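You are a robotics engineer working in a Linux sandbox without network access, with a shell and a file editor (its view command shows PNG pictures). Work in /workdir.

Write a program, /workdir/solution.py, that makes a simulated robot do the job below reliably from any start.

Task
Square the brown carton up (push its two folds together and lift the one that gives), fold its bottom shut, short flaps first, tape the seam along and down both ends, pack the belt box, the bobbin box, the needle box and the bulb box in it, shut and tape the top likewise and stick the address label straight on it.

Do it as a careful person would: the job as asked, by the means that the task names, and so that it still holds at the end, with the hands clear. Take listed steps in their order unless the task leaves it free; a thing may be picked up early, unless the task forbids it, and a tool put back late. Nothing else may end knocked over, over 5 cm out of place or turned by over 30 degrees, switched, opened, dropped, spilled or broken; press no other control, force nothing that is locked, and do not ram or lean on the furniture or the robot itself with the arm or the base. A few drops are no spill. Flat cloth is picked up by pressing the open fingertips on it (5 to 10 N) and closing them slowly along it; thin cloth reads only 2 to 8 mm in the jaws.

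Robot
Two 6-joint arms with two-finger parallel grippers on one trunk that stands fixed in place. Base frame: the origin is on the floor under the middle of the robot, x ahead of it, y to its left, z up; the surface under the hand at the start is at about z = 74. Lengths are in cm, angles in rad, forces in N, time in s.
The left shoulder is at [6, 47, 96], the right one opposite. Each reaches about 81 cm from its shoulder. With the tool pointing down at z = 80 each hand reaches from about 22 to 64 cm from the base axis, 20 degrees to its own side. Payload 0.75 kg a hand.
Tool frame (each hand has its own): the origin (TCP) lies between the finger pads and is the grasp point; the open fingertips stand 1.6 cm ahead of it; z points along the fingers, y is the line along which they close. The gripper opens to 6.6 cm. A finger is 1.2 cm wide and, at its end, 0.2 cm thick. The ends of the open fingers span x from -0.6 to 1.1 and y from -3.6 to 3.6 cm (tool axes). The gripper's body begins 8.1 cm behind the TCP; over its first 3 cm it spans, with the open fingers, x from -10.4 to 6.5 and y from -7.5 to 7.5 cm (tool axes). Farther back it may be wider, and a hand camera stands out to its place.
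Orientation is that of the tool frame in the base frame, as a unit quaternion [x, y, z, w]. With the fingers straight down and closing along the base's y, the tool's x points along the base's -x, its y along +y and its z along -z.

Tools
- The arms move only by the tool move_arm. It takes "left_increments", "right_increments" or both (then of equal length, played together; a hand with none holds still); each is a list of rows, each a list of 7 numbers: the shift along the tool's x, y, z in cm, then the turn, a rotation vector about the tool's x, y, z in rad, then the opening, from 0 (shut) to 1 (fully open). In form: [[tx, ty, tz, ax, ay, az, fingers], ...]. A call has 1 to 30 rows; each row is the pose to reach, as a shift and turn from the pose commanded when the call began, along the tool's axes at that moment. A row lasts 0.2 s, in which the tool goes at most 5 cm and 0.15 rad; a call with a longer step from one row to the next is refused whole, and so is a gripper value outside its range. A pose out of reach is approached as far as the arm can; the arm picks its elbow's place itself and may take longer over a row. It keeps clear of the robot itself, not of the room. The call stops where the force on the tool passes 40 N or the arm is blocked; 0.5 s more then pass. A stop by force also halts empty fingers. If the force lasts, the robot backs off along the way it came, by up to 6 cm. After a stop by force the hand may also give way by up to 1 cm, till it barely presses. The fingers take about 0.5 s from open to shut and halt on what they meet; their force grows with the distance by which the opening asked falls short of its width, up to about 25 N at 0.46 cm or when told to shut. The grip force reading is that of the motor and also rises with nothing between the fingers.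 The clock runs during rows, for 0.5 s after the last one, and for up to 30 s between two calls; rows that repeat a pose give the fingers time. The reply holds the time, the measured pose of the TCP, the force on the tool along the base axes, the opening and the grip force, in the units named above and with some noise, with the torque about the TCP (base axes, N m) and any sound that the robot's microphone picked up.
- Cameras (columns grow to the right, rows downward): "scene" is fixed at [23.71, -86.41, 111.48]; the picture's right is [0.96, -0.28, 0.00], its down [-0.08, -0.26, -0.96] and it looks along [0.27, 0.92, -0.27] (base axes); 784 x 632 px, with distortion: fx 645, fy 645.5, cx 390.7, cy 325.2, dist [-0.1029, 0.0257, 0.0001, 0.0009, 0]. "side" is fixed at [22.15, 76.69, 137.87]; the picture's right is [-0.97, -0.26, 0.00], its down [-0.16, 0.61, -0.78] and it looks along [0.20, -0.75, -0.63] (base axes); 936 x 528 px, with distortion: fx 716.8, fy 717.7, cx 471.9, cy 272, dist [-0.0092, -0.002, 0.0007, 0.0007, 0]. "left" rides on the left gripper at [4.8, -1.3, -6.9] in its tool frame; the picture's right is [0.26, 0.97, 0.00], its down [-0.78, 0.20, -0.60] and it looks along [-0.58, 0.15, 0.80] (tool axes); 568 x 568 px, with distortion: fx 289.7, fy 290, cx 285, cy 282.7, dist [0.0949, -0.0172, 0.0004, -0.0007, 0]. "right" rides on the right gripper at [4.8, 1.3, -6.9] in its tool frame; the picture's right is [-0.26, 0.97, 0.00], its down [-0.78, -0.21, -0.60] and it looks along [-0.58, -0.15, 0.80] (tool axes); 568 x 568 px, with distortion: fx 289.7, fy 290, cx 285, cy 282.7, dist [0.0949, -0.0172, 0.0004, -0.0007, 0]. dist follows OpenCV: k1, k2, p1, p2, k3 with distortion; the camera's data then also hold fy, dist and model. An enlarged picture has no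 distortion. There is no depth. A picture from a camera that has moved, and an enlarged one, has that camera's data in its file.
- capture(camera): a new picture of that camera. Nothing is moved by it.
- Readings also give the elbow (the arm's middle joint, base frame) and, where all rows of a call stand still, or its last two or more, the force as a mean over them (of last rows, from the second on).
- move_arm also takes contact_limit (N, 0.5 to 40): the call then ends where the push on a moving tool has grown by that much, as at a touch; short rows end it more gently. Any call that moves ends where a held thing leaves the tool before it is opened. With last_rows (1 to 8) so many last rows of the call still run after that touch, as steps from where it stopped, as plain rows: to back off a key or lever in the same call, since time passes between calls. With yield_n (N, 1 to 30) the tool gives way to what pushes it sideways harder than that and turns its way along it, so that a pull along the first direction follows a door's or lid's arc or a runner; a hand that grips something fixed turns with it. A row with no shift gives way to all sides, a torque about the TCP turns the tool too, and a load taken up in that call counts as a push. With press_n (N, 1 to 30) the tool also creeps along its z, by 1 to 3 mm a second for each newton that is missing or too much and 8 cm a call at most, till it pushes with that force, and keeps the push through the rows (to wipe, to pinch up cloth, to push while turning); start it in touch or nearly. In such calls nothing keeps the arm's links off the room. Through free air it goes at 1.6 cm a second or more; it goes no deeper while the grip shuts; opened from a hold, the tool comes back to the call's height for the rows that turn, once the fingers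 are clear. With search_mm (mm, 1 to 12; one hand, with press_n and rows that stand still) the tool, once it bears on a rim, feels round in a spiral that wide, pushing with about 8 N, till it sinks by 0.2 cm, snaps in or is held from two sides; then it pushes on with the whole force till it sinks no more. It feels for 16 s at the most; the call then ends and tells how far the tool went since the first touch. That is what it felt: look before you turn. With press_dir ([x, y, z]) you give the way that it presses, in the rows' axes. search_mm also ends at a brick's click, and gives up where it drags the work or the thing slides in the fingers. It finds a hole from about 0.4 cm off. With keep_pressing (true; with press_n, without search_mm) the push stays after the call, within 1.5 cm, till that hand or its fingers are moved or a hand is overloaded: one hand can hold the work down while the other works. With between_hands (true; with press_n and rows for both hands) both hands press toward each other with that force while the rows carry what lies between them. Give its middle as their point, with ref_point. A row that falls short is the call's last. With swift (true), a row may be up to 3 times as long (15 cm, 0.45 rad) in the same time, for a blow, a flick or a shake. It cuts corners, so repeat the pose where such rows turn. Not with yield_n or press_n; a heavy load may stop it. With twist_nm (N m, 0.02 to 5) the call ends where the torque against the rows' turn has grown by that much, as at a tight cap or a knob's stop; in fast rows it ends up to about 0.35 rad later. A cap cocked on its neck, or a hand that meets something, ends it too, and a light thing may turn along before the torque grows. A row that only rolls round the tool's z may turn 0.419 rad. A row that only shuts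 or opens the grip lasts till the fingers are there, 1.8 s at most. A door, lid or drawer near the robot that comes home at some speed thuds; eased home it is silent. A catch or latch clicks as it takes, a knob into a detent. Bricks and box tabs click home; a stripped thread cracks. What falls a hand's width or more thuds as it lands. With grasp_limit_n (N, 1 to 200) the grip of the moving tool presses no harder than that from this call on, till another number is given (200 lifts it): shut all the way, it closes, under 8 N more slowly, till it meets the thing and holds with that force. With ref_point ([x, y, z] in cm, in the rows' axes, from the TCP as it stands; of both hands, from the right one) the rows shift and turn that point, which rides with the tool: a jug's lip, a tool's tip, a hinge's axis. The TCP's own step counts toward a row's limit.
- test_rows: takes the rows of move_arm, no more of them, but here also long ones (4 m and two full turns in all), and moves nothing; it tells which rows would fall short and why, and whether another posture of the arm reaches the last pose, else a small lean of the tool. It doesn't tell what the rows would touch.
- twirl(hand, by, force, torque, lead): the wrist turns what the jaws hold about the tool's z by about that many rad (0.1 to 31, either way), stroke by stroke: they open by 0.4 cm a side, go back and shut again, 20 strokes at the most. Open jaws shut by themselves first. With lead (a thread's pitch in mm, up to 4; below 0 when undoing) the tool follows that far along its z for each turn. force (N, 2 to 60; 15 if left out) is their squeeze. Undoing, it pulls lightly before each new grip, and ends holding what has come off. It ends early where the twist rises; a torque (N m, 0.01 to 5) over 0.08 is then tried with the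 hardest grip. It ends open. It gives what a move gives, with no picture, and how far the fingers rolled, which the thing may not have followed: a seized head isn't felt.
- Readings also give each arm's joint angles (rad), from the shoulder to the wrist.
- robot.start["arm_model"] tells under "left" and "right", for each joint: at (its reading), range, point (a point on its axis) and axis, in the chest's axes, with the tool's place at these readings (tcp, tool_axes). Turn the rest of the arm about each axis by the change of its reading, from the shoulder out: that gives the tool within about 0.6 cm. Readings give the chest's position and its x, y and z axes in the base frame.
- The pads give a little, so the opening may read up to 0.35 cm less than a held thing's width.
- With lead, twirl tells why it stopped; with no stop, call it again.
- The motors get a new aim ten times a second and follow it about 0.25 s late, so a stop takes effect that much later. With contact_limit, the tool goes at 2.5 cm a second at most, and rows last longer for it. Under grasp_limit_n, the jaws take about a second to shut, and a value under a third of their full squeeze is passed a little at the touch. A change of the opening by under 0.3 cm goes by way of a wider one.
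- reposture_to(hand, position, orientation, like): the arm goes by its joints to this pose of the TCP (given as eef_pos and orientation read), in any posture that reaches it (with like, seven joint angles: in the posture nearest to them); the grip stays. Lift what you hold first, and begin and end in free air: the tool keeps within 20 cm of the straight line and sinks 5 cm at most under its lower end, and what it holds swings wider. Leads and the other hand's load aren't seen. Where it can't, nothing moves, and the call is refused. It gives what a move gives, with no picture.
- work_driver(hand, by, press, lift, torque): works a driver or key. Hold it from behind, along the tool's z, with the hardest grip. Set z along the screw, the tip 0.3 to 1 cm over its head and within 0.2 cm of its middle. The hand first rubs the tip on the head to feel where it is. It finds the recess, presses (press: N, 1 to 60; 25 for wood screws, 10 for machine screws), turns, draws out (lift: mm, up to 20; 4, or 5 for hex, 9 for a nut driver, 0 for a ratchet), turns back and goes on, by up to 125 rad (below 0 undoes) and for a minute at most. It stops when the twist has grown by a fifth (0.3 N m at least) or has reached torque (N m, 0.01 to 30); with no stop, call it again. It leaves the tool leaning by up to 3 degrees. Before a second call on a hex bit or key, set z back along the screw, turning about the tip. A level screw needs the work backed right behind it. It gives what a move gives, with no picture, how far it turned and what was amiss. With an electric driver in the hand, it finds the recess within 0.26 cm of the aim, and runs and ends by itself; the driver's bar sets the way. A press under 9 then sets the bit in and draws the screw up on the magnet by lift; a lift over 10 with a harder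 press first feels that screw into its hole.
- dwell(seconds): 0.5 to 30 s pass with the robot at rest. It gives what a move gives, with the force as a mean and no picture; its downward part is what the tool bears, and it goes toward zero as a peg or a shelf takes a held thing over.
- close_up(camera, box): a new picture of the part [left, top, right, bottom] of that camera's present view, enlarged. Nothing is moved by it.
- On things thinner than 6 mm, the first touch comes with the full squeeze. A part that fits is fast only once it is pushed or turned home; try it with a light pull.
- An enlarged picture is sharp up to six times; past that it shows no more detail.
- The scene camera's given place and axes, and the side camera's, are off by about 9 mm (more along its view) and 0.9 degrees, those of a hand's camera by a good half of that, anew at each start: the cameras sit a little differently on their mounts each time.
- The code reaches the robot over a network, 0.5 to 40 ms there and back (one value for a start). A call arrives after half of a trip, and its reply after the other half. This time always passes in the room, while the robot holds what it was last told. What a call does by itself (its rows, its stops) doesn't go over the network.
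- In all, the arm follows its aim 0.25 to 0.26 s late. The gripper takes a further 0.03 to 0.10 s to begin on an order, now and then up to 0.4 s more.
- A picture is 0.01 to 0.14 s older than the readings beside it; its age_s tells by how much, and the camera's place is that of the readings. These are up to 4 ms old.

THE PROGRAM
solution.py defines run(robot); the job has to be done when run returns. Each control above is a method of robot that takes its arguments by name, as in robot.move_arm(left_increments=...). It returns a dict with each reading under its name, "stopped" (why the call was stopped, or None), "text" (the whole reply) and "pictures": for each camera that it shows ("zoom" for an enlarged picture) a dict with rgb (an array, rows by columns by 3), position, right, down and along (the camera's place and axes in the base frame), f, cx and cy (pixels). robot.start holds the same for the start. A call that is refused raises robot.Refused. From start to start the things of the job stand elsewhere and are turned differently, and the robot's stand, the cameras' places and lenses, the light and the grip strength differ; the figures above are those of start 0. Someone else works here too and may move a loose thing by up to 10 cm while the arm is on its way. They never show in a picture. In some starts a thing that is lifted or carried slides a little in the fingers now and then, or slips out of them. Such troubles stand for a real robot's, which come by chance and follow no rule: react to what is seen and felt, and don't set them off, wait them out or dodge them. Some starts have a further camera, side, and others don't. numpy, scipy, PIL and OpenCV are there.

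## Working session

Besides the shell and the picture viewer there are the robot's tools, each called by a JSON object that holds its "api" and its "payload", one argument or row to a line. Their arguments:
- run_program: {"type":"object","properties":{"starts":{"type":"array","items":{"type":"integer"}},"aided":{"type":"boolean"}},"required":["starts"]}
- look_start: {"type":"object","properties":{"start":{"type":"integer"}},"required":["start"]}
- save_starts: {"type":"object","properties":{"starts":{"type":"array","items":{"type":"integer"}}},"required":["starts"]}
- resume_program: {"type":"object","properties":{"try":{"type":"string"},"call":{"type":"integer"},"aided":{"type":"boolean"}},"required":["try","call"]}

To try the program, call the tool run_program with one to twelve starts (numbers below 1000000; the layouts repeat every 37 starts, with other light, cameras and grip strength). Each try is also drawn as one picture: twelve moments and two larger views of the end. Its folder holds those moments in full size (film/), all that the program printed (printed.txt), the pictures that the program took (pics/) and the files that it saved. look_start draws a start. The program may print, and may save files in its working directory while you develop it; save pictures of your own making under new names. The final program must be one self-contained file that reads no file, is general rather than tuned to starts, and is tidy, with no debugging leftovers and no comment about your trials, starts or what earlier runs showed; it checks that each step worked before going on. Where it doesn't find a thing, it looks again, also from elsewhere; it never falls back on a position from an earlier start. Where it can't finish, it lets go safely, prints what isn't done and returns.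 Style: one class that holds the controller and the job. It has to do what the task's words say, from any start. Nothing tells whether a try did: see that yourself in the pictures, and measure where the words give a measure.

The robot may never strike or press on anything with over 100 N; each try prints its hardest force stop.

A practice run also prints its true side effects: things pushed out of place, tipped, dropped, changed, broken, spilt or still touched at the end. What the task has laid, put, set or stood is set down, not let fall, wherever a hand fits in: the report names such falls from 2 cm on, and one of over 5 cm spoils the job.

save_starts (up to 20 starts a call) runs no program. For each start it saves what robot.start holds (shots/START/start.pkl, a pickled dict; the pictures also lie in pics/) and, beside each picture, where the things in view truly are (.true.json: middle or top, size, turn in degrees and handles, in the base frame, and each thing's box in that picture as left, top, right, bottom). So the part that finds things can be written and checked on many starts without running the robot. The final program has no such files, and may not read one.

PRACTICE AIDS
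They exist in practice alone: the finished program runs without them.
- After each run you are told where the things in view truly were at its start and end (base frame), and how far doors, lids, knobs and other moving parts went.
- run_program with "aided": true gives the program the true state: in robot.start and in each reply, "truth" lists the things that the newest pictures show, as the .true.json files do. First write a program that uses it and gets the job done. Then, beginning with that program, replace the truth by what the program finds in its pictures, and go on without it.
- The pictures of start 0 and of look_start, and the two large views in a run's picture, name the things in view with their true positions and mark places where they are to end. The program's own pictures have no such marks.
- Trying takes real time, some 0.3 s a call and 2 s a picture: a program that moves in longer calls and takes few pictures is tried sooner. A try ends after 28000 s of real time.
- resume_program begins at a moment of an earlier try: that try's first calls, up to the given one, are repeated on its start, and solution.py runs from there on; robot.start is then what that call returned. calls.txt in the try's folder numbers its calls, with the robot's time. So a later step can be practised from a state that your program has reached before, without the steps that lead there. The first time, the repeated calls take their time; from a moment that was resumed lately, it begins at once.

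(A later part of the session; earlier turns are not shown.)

```bash
cd /workdir && cat lib/see.py
```

```text
from core import *
from scipy.ndimage import binary_fill_holes, map_coordinates

SHORT, LONG = 0, 1
OWN = {LEFT: 1, RIGHT: -1}
HALF = np.array([11.17, 7.67])
HINGE = (4.7, 5.1)
FLAP, BOARD, SLOT = 7.5, 0.35, 0.75
FLAT = 2.0
LABEL, LABEL_HEIGHT = np.array([11.4, 7.6]), 81.5
GUN_HEIGHT = 76.9
TRAY_FLOOR = 74.4
# colour, size and place on the tray
BOXES = {"belt box": ("green", (11, 5, 3), (10, 0)), "bobbin box": ("blue", (9.5, 4.5, 2.8), (1.5, -0.5)),
         "needle box": ("red", (7, 4, 2.4), (-8.5, 4.25)), "bulb box": ("yellow", (6.8, 3.4, 3.4), (-8.5, -4.25))}
# the hue's middle and half width in degrees, and the saturations at which a colour begins, prevails and is full
COLOURS = {"brown": (31, 15, 0.12, 0.2, 0.38), "red": (0, 16, 0.32, 0.42, 0.52), "green": (145, 35, 0.15, 0.25, 0.35),
           "blue": (218, 22, 0.26, 0.36, 0.46), "yellow": (48, 10, 0.45, 0.55, 0.65), "orange": (30, 14, 0.43, 0.53, 0.63)}
CUBE = np.array([(x, y, z) for x in (-1, 1) for y in (-1, 1) for z in (-1, 1)], float)
CUBE_EDGES = np.array([(i, j) for i in range(8) for j in range(i) if np.abs(CUBE[i] - CUBE[j]).sum() == 2])


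def frame(xy, azimuth, z=0.0):
    return pose([xy[0], xy[1], z], rot(Z * rad(azimuth)))


def heading(T):
    return np.degrees(np.arctan2(T[1, 0], T[0, 0]))


def lean(azimuth, pitch, roll=0):
    """Tool axes that point toward an azimuth, pitch degrees below level; the housing is on top at roll 0."""
    return rot(Z * rad(azimuth)) @ rot(Y * rad(pitch + 90)) @ rot(Z * rad(roll))


def placed(T, solids):
    return {name: (T @ place, half) for name, (place, half) in solids.items()}


def corners(solids):
    return np.array([apply(T, CUBE * half) for T, half in solids.values()])


def disc(name, centre, radius, height):
    size = [2 * radius * np.cos(np.pi / 16), 2 * radius * np.sin(np.pi / 16), height]
    return {f"{name} {k}": block(centre, size, rot(Z * np.pi * k / 8)) for k in range(8)}


def carton_parts(upper=(0, 0), lower=0, skew=90):
    """Walls and flaps as blocks, about the sleeve's middle: x runs along the long walls and z toward the upper flaps.
    upper holds the angles of the short and the long ones, or of all four; the lower ones are straight at 0 and shut at 90."""
    d, h = 7.5 * np.cos(rad(skew)), 7.5 * np.sin(rad(skew))
    ring = np.array([[11 + d, -h, 0], [11 - d, h, 0], [-11 - d, h, 0], [-11 + d, -h, 0]])
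    parts = {}
    for i, (a, b) in enumerate(zip(ring, np.roll(ring, -1, 0))):
        kind, width = i % 2, np.linalg.norm(b - a)
        out = np.cross(b - a, Z) / width
        middle = (a + b + out * BOARD) / 2
        parts[f"carton wall {i}"] = block(middle, [width, BOARD, 2 * HINGE[kind]], axes(Z, out))
        for part, up, f in (("flap", Z, rad(upper[i % len(upper)])), ("foot", -Z, rad(lower))):
            along = up * np.cos(f) - out * np.sin(f)
            parts[f"carton {part} {i}"] = block(middle + up * HINGE[kind] + along * FLAP / 2, [width - SLOT, BOARD, FLAP],
                                                axes(along, out * np.cos(f) + up * np.sin(f)))
    return parts


def lying(skew):
    """The sleeve's frame where the carton lies on a long wall, from that wall's middle with x toward the top flaps."""
    return pose([0, -7.5 * np.cos(rad(skew)), TABLE + BOARD + 7.5 * np.sin(rad(skew))], np.c_[Y, Z, X])


def lying_carton(skew=FLAT, tilt=0):
    """tilt lifts the whole carton about its left fold."""
    return placed(turn_about(lying(skew), np.array([0, 11, TABLE]), -X * rad(tilt)), carton_parts(skew=skew))


def standing_carton(skew=90, upper=(0, 0), lower=0):
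    """About the sleeve's middle; below a skew of 90 the sharp corners are at +x, +y and opposite."""
    return carton_parts(upper, lower, 180 - skew)


def box_shape(name):
    size = BOXES[name][1]
    return {name: block([0, 0, TRAY_FLOOR + size[2] / 2 + 0.05], np.array(size) - 0.2)}


GUN_RED = {"gun handle": block([-9, 0, 0.15], [12.75, 1.8, 3]), **disc("gun core", [3.4, 2.65, 2.62], 3.71, 0.1)}
GUN_SOLIDS = {"gun handle": block([-9, 0, -0.5], [13, 2.4, 4.4]), **disc("gun roll", [3.4, 2.65, 0], 5.5, 5.8),
              "gun head": block([11.5, -1.4, 0], [7.5, 6.5, 5.8])}
GUN_BODY = {"gun handle": block([-9, 0, 0.05], [12.8, 1.95, 2.9]), **disc("gun roll", [3.4, 2.65, 0.15], 5.25, 4.85),
            "gun roller": block([13.9, -3.4, 0.1], [2.2, 2.2, 4.8]), "gun tape": block([10.45, 0.65, 0.1], [10.5, 0.05, 4.8], rot(Z * rad(-62.2)))}
FEEDER = {"feeder": block([2.4, 0, 77.7], [11, 11, 7.4])}
LABEL_SHAPE = {"label": block([0, 0, LABEL_HEIGHT], [*LABEL, 0.02])}


def project(view, points, T=None):
    T = view["pose"] if T is None else T
    p = (np.asarray(points, float) - T[:3, 3]) @ T[:3, :3]
    return p[..., :2] / np.maximum(p[..., 2:], 0.5) * view["focal"] + view["centre"]


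def silhouette(view, bodies, T=None):
    """The mask that convex bodies, given by their corners, cover in a view."""
    mask = np.zeros(view["rgb"].shape[:2], np.uint8)
    for body in bodies:
        outline = np.round(np.clip(project(view, body, T), -3e4, 3e4) * 16).astype(np.int32)
        cv2.fillConvexPoly(mask, cv2.convexHull(outline), 1, shift=4)
    return mask


def sample(image, uv, outside=0.0, order=1):
    return map_coordinates(image, [uv[..., 1], uv[..., 0]], order=order, cval=outside, output=np.float32)


def colour_map(view, colour):
    """How much each pixel looks like a colour, from 0 to 1."""
    if colour not in view:
        rgb = cv2.GaussianBlur(view["rgb"].astype(np.float32) / view["grey"], (0, 0), 0.8)
        hue, saturation, value = cv2.split(cv2.cvtColor(rgb, cv2.COLOR_RGB2HSV))
        if colour == "white":
            likeness = np.clip((rgb.min(2) - 0.7) / 0.6, 0, 1)
        elif colour == "red or orange":
            likeness = np.minimum(colour_map(view, "red") + colour_map(view, "orange"), 1)
        else:
            middle, width, *levels = COLOURS[colour]
            likeness = (np.clip((width - np.abs((hue - middle + 180) % 360 - 180)) / 6 + 0.5, 0, 1)
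                        * np.interp(saturation * value / (value + 0.04), levels, (0, 0.5, 1)).astype(np.float32))
        if colour != "brown":
            solid = binary_fill_holes(cv2.morphologyEx(likeness, cv2.MORPH_CLOSE, np.ones((3, 3))) > 0.7)
            likeness = np.maximum(likeness, cv2.erode(solid.astype(np.uint8), np.ones((3, 3))))
        view[colour] = (likeness * ~view["hidden"]).astype(np.float32)
    return view[colour]


def outline_matches(view, bodies, colour, reach, T=None):
    """Points on the outline of blocks, as edge and share along it, with the nearest border of the colour and its normal."""
    ends = project(view, bodies, T)[:, CUBE_EDGES].reshape(-1, 2, 2)
    lengths = np.linalg.norm(ends[:, 1] - ends[:, 0], axis=1)
    counts = np.minimum((lengths + 3) // 7, 30).astype(int)
    edge = np.repeat(np.arange(len(ends)), counts)
    share = (np.arange(len(edge)) - np.repeat(np.cumsum(counts) - counts, counts) + 0.5) / counts[edge]
    along = (ends[:, 1] - ends[:, 0])[edge]
    uv, normal = ends[edge, 0] + along * share[:, None], along[:, ::-1] * [1, -1] / lengths[edge, None]
    mask = cv2.morphologyEx(silhouette(view, bodies, T), cv2.MORPH_CLOSE, np.ones((7, 7), np.uint8))
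    side = sample(mask, uv - normal * 1.6, 1, 0) - sample(mask, uv + normal * 1.6, 1, 0)
    keep = (side != 0) & (sample(view["hidden"], uv, 1, 0) == 0)
    edge, share, uv, normal = edge[keep], share[keep], uv[keep], normal[keep] * side[keep, None]
    steps = np.arange(-reach - 2, reach + 2.1, 0.5)
    rays = uv[:, None] + normal[:, None] * steps[:, None]
    profile, blind = sample(colour_map(view, colour), rays), sample(view["hidden"], rays, 1, 0)
    fall = (profile[:, :-8] - profile[:, 8:]) * (1 - np.maximum(blind[:, :-8], blind[:, 8:]))
    best = (fall * (1 - 0.3 * np.abs(steps[4:-4]) / reach)).argmax(1)
    near = np.maximum(fall - 0.2, 0) * (np.abs(np.arange(fall.shape[1]) - best[:, None]) <= 6)
    found = fall[np.arange(len(best)), best] > 0.4
    border = uv + normal * (near @ steps[4:-4] / (near.sum(1) + 1e-9))[:, None]
    return edge[found], share[found], border[found], normal[found], len(found)


def fit_outline(views, shape, guess, spread, colour, cameras=None, reaches=(30, 16, 8, 4)):
    """Adjusts numbers till the outline of shape(numbers) lies on the colour's border in all views.
    A view may name its own "colour" and the "part" of the blocks that has it.
    Gives the numbers and, for each view, how many outline points agree and how many were in sight."""
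    x = guess = np.array(guess, float)
    cameras = cameras or (lambda x: [view["pose"] for view in views])
    for reach in reaches:
        bodies = corners(shape(x))
        matches = [outline_matches(view, bodies[:view.get("part")], view.get("colour", colour), reach, T) for view, T in zip(views, cameras(x))]

        def misses(x):
            ends = corners(shape(x))[:, CUBE_EDGES].reshape(-1, 2, 3)
            return [((project(view, ends[edge, 0] + (ends[edge, 1] - ends[edge, 0]) * share[:, None], T) - border) * normal).sum(1)
                    for view, T, (edge, share, border, normal, _) in zip(views, cameras(x), matches)]

        miss = np.concatenate(misses(x))
        slope = np.array([(np.concatenate(misses(x + d)) - miss) / 1e-3 for d in np.diag(spread) * 1e-3]).T
        step, scale = np.zeros(len(x)), reach / 4
        for attempt in range(8):
            weight = 1 / (1 + ((miss + slope @ step) / (scale * max(4 - attempt, 1))) ** 2) / (3 * scale) ** 2
            step = -np.linalg.solve((slope.T * weight) @ slope + np.eye(len(x)), (slope.T * weight) @ miss + (x - guess) / spread)
        x = x + step * spread
    return x, np.array([((np.abs(miss) < 3.5).sum(), match[4]) for miss, match in zip(misses(x), matches)])


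def likely_places(views, solids, colour, guess, leeway, count=3):
    """The places (x, y, azimuth) within a leeway of the guess where a shape covers most of the colour."""
    bodies = corners(solids)
    middles = bodies.mean(1, keepdims=True)
    points = np.concatenate([middles + (bodies - middles) * s for s in (0.45, 0.85)], 1).reshape(-1, 3)
    points = np.unique(points.round(), axis=0) if len(points) > 100 else points
    size = np.ptp(points[:, :2], axis=0).max()
    steps = np.array([size / 16 + 0.4, size / 16 + 0.4, 4 + 80 / size])
    places = np.stack(np.meshgrid(*[g + np.arange(-(r // d), r // d + 1) * d for g, r, d in zip(guess, leeway, steps)]), -1).reshape(-1, 3)
    spots = points @ spin(2, -rad(places[:, 2])) + (places * [1, 1, 0])[:, None]
    scores = sum(sample((colour_map(view, colour) - 0.5) * ~view["hidden"], project(view, spots), 0, 0).sum(1) for view in views)
    best = []
    for place in places[np.argsort(-scores)[:400]]:
        if len(best) < count and all(np.abs((place - other) / steps).max() > 2.5 for other in best):
            best.append(place)
    return best


def locate(views, shape, colour, guess, leeway, least=0.55):
    """Where a thing stands on the table: x, y, azimuth and the further numbers that its shape takes; None if it is not seen."""
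    def solids(x):
        return placed(frame(x[:2], x[2]), shape(*x[3:]))

    fits = [fit_outline(views, solids, [*place, *guess[3:]], [2, 2, 8, *leeway[3:]], colour, reaches=(40, 24, 14, 8, 5))
            for place in [guess[:3], *likely_places(views, shape(*guess[3:]), colour, guess[:3], leeway[:3])]]
    TRACE.append((colour, fits))
    fits = [(x, agree, seen) for x, tally in fits for agree, seen in [tally.sum(0)] if agree > max(least * seen, 12)]
    if not fits:
        return None
    cover = 0
    for view in views:
        masks = np.array([silhouette(view, corners(solids(x))) & ~view["hidden"] for x, _, _ in fits])
        cover += (masks * (2 * colour_map(view, colour) - 1)).sum((1, 2)) / (masks.sum((1, 2)).max() + 300)
    TRACE.append(cover)
    return max((fit for fit, share in zip(fits, cover) if share > cover.max() - 0.25), key=lambda fit: 2 * fit[1] - fit[2])[0]


TRACE = []


class Eyes(Arms):
    def __init__(self, robot):
        super().__init__(robot)
        self.grey, self.places = {}, {}
        self.scene_error = np.eye(4)

    # ---- seeing

    def develop(self, camera, picture):
        """A picture without distortion, with its camera's pose and the parts that the robot hides."""
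        focal, centre = np.array([picture["f"], picture.get("fy", picture["f"])]), np.array([picture["cx"], picture["cy"]])
        lens = np.array([[focal[0], 0, centre[0]], [0, focal[1], centre[1]], [0, 0, 1]]), np.array(picture.get("dist", np.zeros(5)), float)
        view = {"camera": camera, "rgb": cv2.undistort(picture["rgb"], *lens), "focal": focal, "centre": centre}
        hidden = (cv2.undistort(np.full(picture["rgb"].shape[:2], 255, np.uint8), *lens) < 255).astype(np.uint8)
        if camera in HANDS:
            view["joints"] = self.joints(camera) - self.offset[camera]
            view["pose"] = self.at(camera) @ self.mount[camera]
            points = hand_spheres(self.gap(camera) / FULL_GAP)[:40, :3]
            fingers = points[0::4].tolist() + points[1::4].tolist(), points[2::4].tolist() + points[3::4].tolist()
            hidden |= cv2.dilate(silhouette(view, fingers, self.mount[camera]), cv2.getStructuringElement(cv2.MORPH_ELLIPSE, (31, 31)))
        else:
            view["pose"] = self.scene_error @ camera_pose(picture)
        for h in set(HANDS) - {camera}:
            hand, (elbow, wrist) = self.body(h, self.joints(h))[0][0], self.chain(h, self.joints(h))[:2]
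            limbs = [np.r_[a + CUBE * 3.2, b + CUBE * 3.2] for a, b in ((self.shoulder[h], elbow), (elbow, wrist), (wrist, hand[98]))]
            limbs += [np.concatenate([part + d for d in CUBE * 0.5]) for part in (hand[:40], hand[40:80], hand[80:98])]
            hidden |= silhouette(view, [limb for limb in limbs if apply(inv(view["pose"]), limb)[:, 2].min() > 1])
        view["hidden"] = cv2.dilate(hidden, np.ones((5, 5), np.uint8)) > 0
        if camera not in self.grey:
            spots = project(view, np.array(grid(np.arange(29, 62, 1.5), np.arange(-50, 45, 1.5), (TABLE,)))[:, :3]).round().astype(int)
            spots = spots[sample(view["hidden"], spots, 1, 0) == 0]
            seen = view["rgb"][spots[:, 1], spots[:, 0]].astype(np.float32)
            seen = seen[(np.ptp(seen, axis=1) < 0.24 * seen.max(1)) & (seen.max(1) > 70)]
            if len(seen) > 40:
                self.grey[camera] = np.median(seen, 0)
        view["grey"] = self.grey.get(camera, np.full(3, 150, np.float32))
        return view

    def look(self, camera):
        return self.develop(camera, self.call("capture", camera=camera)["pictures"][camera])

    def vantages(self, h, target, distance, count=1500, pitch=35):
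        """Free postures from which a hand's camera sees a point from about that far, beside its fingers."""
        pitch, azimuth, roll, tilt, reach = self.rng.uniform([pitch, 0, 0, 14, 0.85], [90, 360, 360, 24, 1.2], (count, 5)).T
        R = spin(2, rad(azimuth)) @ spin(1, rad(pitch + 90)) @ spin(2, rad(roll))
        eyes = np.tile(np.eye(4), (count, 1, 1))
        eyes[:, :3, 3], eyes[:, :3, :3] = target - R[:, :, 2] * (reach * distance)[:, None], R @ spin(0, -rad(tilt))
        Q = self.ik(h, eyes @ inv(self.mount[h]))
        Q = Q[self.leeway(h, Q) > 0.15]
        return Q[self.clearance(h, Q, opening=1) > 3] if len(Q) else Q

    def look_from(self, h, target, distance=28, besides=(), facing=Z):
        """A picture of a point from the nearest vantage that faces it well and is not close to one of the earlier views."""
        Q = self.vantages(h, np.asarray(target, float), distance, 4000, 10 + 25 * facing[2])
        if not len(Q):
            return self.look("scene")
        p, R = self.chain(h, Q)[2:]
        eyes = p + R @ self.mount[h][:3, 3]
        crowding = sum(np.maximum(15 - np.linalg.norm(eyes - view["pose"][:3, 3], axis=1), 0) for view in besides)
        slant = np.maximum(0.6 - (eyes - target) @ facing / np.linalg.norm(eyes - target, axis=1), 0)
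        self.travel(h, Q[np.argmin(np.abs(Q - self.aim[h]).sum(1) + crowding + 40 * slant)], opening=1)
        return self.look(h)

    def find(self, name, h, shape, colour, guess, leeway, views, least=0.55):
        """Locates a thing in the given views; where that fails, the hand looks for it from elsewhere."""
        views, h = list(views), HANDS[h == LEFT] if len(self.load[h]) else h
        for attempt in range(4):
            x = locate(views[-3:] if attempt else views, shape, colour, guess, leeway, least)
            if x is not None:
                self.places[name] = x
                return x
            leeway = [max(leeway[0], 12), max(leeway[1], 12), max(leeway[2], 30), *leeway[3:]]
            views += [self.look("scene"), self.look_from(h, [*guess[:2], TABLE + 4], 34, views)]
        raise Stuck(f"the {name} was not found")

    def park(self, h):
        self.travel(h, tip([33, 36 * OWN[h], 103], lean(-25 * OWN[h], 70)), opening=None if len(self.load[h]) else 1)

    def calibration_views(self, h, target, count=10):
        """Pictures of a point from postures that are as unlike as can be."""
        Q = self.vantages(h, target, 33, 4000)
        chosen, weights = [self.aim[h]], np.array([2, 2, 2, 1, 1, 0.6])
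        while len(chosen) <= count:
            chosen.append(Q[np.argmax(np.min([np.linalg.norm((Q - q) * weights, axis=1) for q in chosen], 0))])
        views, chosen = [], chosen[1:]
        while chosen:
            with suppress(Stuck):
                self.travel(h, chosen.pop(int(np.argmin([np.abs(q - self.aim[h]).sum() for q in chosen]))))
            views.append(self.look(h))
        self.park(h)
        return views

    def calibrate(self):
        """Finds the joints' and the cameras' errors from many views of the flat carton, and gives those views."""
        scene = self.look("scene")
        rough = likely_places([scene], lying_carton(), "brown", (45, 0, 0), (14, 22, 25))[0]
        target = apply(frame(rough[:2], rough[2]), [0, -7.5, TABLE + 1])
        self.solids["unseen"] = block([52, 0, TABLE], [56, 150, 18])
        self.solids["card"] = block([rough[0] + 32, rough[1] + 5, TABLE], [32, 56, 56])
        for h in HANDS:
            self.park(h)
        for attempt in range(3):
            views = [view for h in HANDS for view in self.calibration_views(h, target)] + [self.look("scene")]

            def mounts(x):
                return {camera: T @ pose(e[:3], rot(e[3:])) for (camera, T), e in zip(given.items(), x[3:21].reshape(3, 6))}

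            def cameras(x):
                mount, offset = mounts(x), dict(zip(HANDS, x[21:].reshape(2, 6)))
                return [self.fk(h, view["joints"] + offset[h]) @ mount[h] if h in HANDS else mount[h] for view in views for h in [view["camera"]]]

            given = {LEFT: self.mount[LEFT], RIGHT: self.mount[RIGHT], "scene": scene["pose"]}
            rough = likely_places(views, lying_carton(), "brown", rough, (13, 13, 15))[0]
            spread = np.r_[3, 3, 5, np.tile(np.r_[0.35, 0.35, 0.6, rad([0.5] * 3)], 2), 0.7, 0.7, 1.2, rad([0.9] * 3),
                           np.tile(rad([1.2, 1, 1, 2, 3, 3]), 2)]
            x, tally = fit_outline(views, lambda x: placed(frame(x[:2], x[2]), lying_carton()), np.r_[rough, np.zeros(30)], spread,
                                   "brown", cameras, (45, 30, 30, 16, 8, 4, 4))
            TRACE.append(("calibration", x, tally))
            if np.mean(tally[:, 0] > 0.6 * tally[:, 1]) > 0.85:
                break
        else:
            raise Stuck("the flat carton could not be measured")
        for view, T in zip(views, cameras(x)):
            view["pose"] = T
        self.mount, self.offset = mounts(x), dict(zip(HANDS, x[21:].reshape(2, 6)))
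        self.scene_error = self.mount.pop("scene") @ inv(given["scene"])
        for h in HANDS:
            self.aim[h] = self.aim[h] + self.offset[h]
        self.places["carton"] = np.r_[x[:3], FLAT]
        return views

    def forget(self, prefix):
        self.solids = {name: solid for name, solid in self.solids.items() if not name.startswith(prefix)}

    def note(self, prefix, T, solids):
        self.forget(prefix)
        self.solids.update(placed(T, solids))

    def find_box(self, name, views, guess, leeway):
        x = self.find(name, LEFT, lambda: box_shape(name), BOXES[name][0], guess, leeway, views)
        self.note(name, frame(x[:2], x[2]), box_shape(name))
        return frame(x[:2], x[2], TRAY_FLOOR + BOXES[name][1][2] / 2)

    def find_gun(self, views, guess, leeway):
        x = self.find("tape gun", RIGHT, lambda: placed(pose(Z * GUN_HEIGHT), GUN_RED), "red", guess, leeway, views)
        G = frame(x[:2], x[2], GUN_HEIGHT)
        self.note("gun", G, GUN_SOLIDS)
        return G

    def find_label(self, views, guess, leeway):
        x = self.find("address label", RIGHT, lambda: LABEL_SHAPE, "white", guess, leeway, views)
        self.note("feeder", frame(x[:2], x[2]), {**FEEDER, "feeder's label": LABEL_SHAPE["label"]})
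        return frame(x[:2], x[2], LABEL_HEIGHT)

    def table_edge(self, views, x, y):
        """How far ahead the light table top begins, before the flat carton at x, y."""
        xs = np.arange(x - 14, 17, -0.5)
        spots = np.array(grid(xs, y + np.arange(-30, 20, 2), (TABLE,)))[:, :3]
        light = [np.where(sample(view["hidden"], uv, 1, 0) == 0, sample(view["rgb"][..., 1], uv, 0, 0) / view["grey"][1], np.nan).reshape(len(xs), -1)
                 for view in views for uv in [project(view, spots)]]
        return np.max(xs[np.nanmedian(np.concatenate(light, 1), 1) < 0.6], initial=17)

    def survey(self):
        """Finds everything on the table and notes it as solids."""
        views = self.calibrate()
        x, y, azimuth = self.places["carton"][:3]
        self.solids["card"] = block([x + 42, y + 6, TABLE], [32, 44, 56])
        self.edge = self.table_edge(views, x, y)

        def sights(h, target):
            nearest = sorted((view for view in views if not sample(view["hidden"], project(view, [target]), 1, 0)[0]),
                             key=lambda view: np.linalg.norm(view["pose"][:3, 3] - target))
            return nearest[:3] + [self.look_from(h, target, 34), views[-1]]

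        seen = sights(LEFT, np.array([x - 1, y + 27, TABLE + 3]))
        boxes = np.array([self.find_box(name, seen, (x - 1, y + 27, 0), (22, 16, 90))[:2, 3] for name in BOXES]) @ [1, 1j]
        places = np.array([place for _, _, place in BOXES.values()]) @ [1, 1j]
        trays = [(boxes[i] - places[i] * turn / abs(turn), turn / abs(turn))
                 for i in range(4) for j in range(i) for turn in [(boxes[i] - boxes[j]) / (places[i] - places[j])]]
        centre, turn = min(trays, key=lambda tray: np.abs(tray[0] + tray[1] * places - boxes).sum())
        self.solids["tray"] = block([centre.real, centre.imag, TABLE], [30.5, 20.5, 2.6], rot(Z * np.angle(turn)))
        self.park(LEFT)
        self.find_gun(sights(RIGHT, np.array([x - 2, y - 42, TABLE + 3])), (x - 2, y - 44, 0), (14, 16, 40))
        self.find_label(sights(RIGHT, np.array([x + 21, y - 27, LABEL_HEIGHT])), (x + 21, y - 27, 0), (12, 14, 35))
        self.forget("unseen")
        self.note("carton", frame((x, y), azimuth), lying_carton())
```

```bash
cd /workdir && for d in runs/096_start14 runs/096_start15 runs/100_start29; do echo == $d; grep -n -i -A6 "left the tool" $d/printed.txt | cut -c1-220 | head -40; tail -2 $d/printed.txt | cut -c1-200; done
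```

```text
== runs/096_start14
3:Could not pack the needle box: a move was stopped (stopped in row 4 (left hand): the held thing left the tool; the commanded pose is now the measured one).
4-   at 506 ['pack_box:886', 'move:412', 'play:369']
5-   bare left 0.0 [1.3]
6-Could not check the top's tape: a stretch of the seam is bare.
7-   at 776 ['check_tape:734']
8-   bare left 0.0 [1.3]
9-Could not check the top's tape: a stretch of the seam is bare.
real 3376s

== runs/096_start15
3:Could not pack the belt box: a move was stopped (stopped in row 4 (left hand): the held thing left the tool; the commanded pose is now the measured one).
4-   at 430 ['pack_box:886', 'move:412', 'play:369']
5-   label off by [-0.4 -0.1] -0.39
6-The carton is packed, taped and labelled.
7-real 2465s
8-
real 2465s

== runs/100_start29
1:Could not pack the bobbin box: a move was stopped (stopped in row 4 (left hand): the held thing left the tool; the commanded pose is now the measured one).
2-   at 452 ['pack_box:983', 'move:428', 'play:370']
3:Could not pack the needle box: a move was stopped (stopped in row 4 (left hand): the held thing left the tool; the commanded pose is now the measured one).
4-   at 506 ['pack_box:983', 'move:428', 'play:370']
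5-Could not pack the needle box: the jaws missed the needle box.
6-   at 528 ['pack_box:980', 'lift:197']
7-Could not fold the long top flaps: the hands have no room to work.
8-   at 653 ['fold_long_flaps:615', 'carry:853', 'clasp:832', 'line_up:234']
9-real 1404s
real 1404s
```

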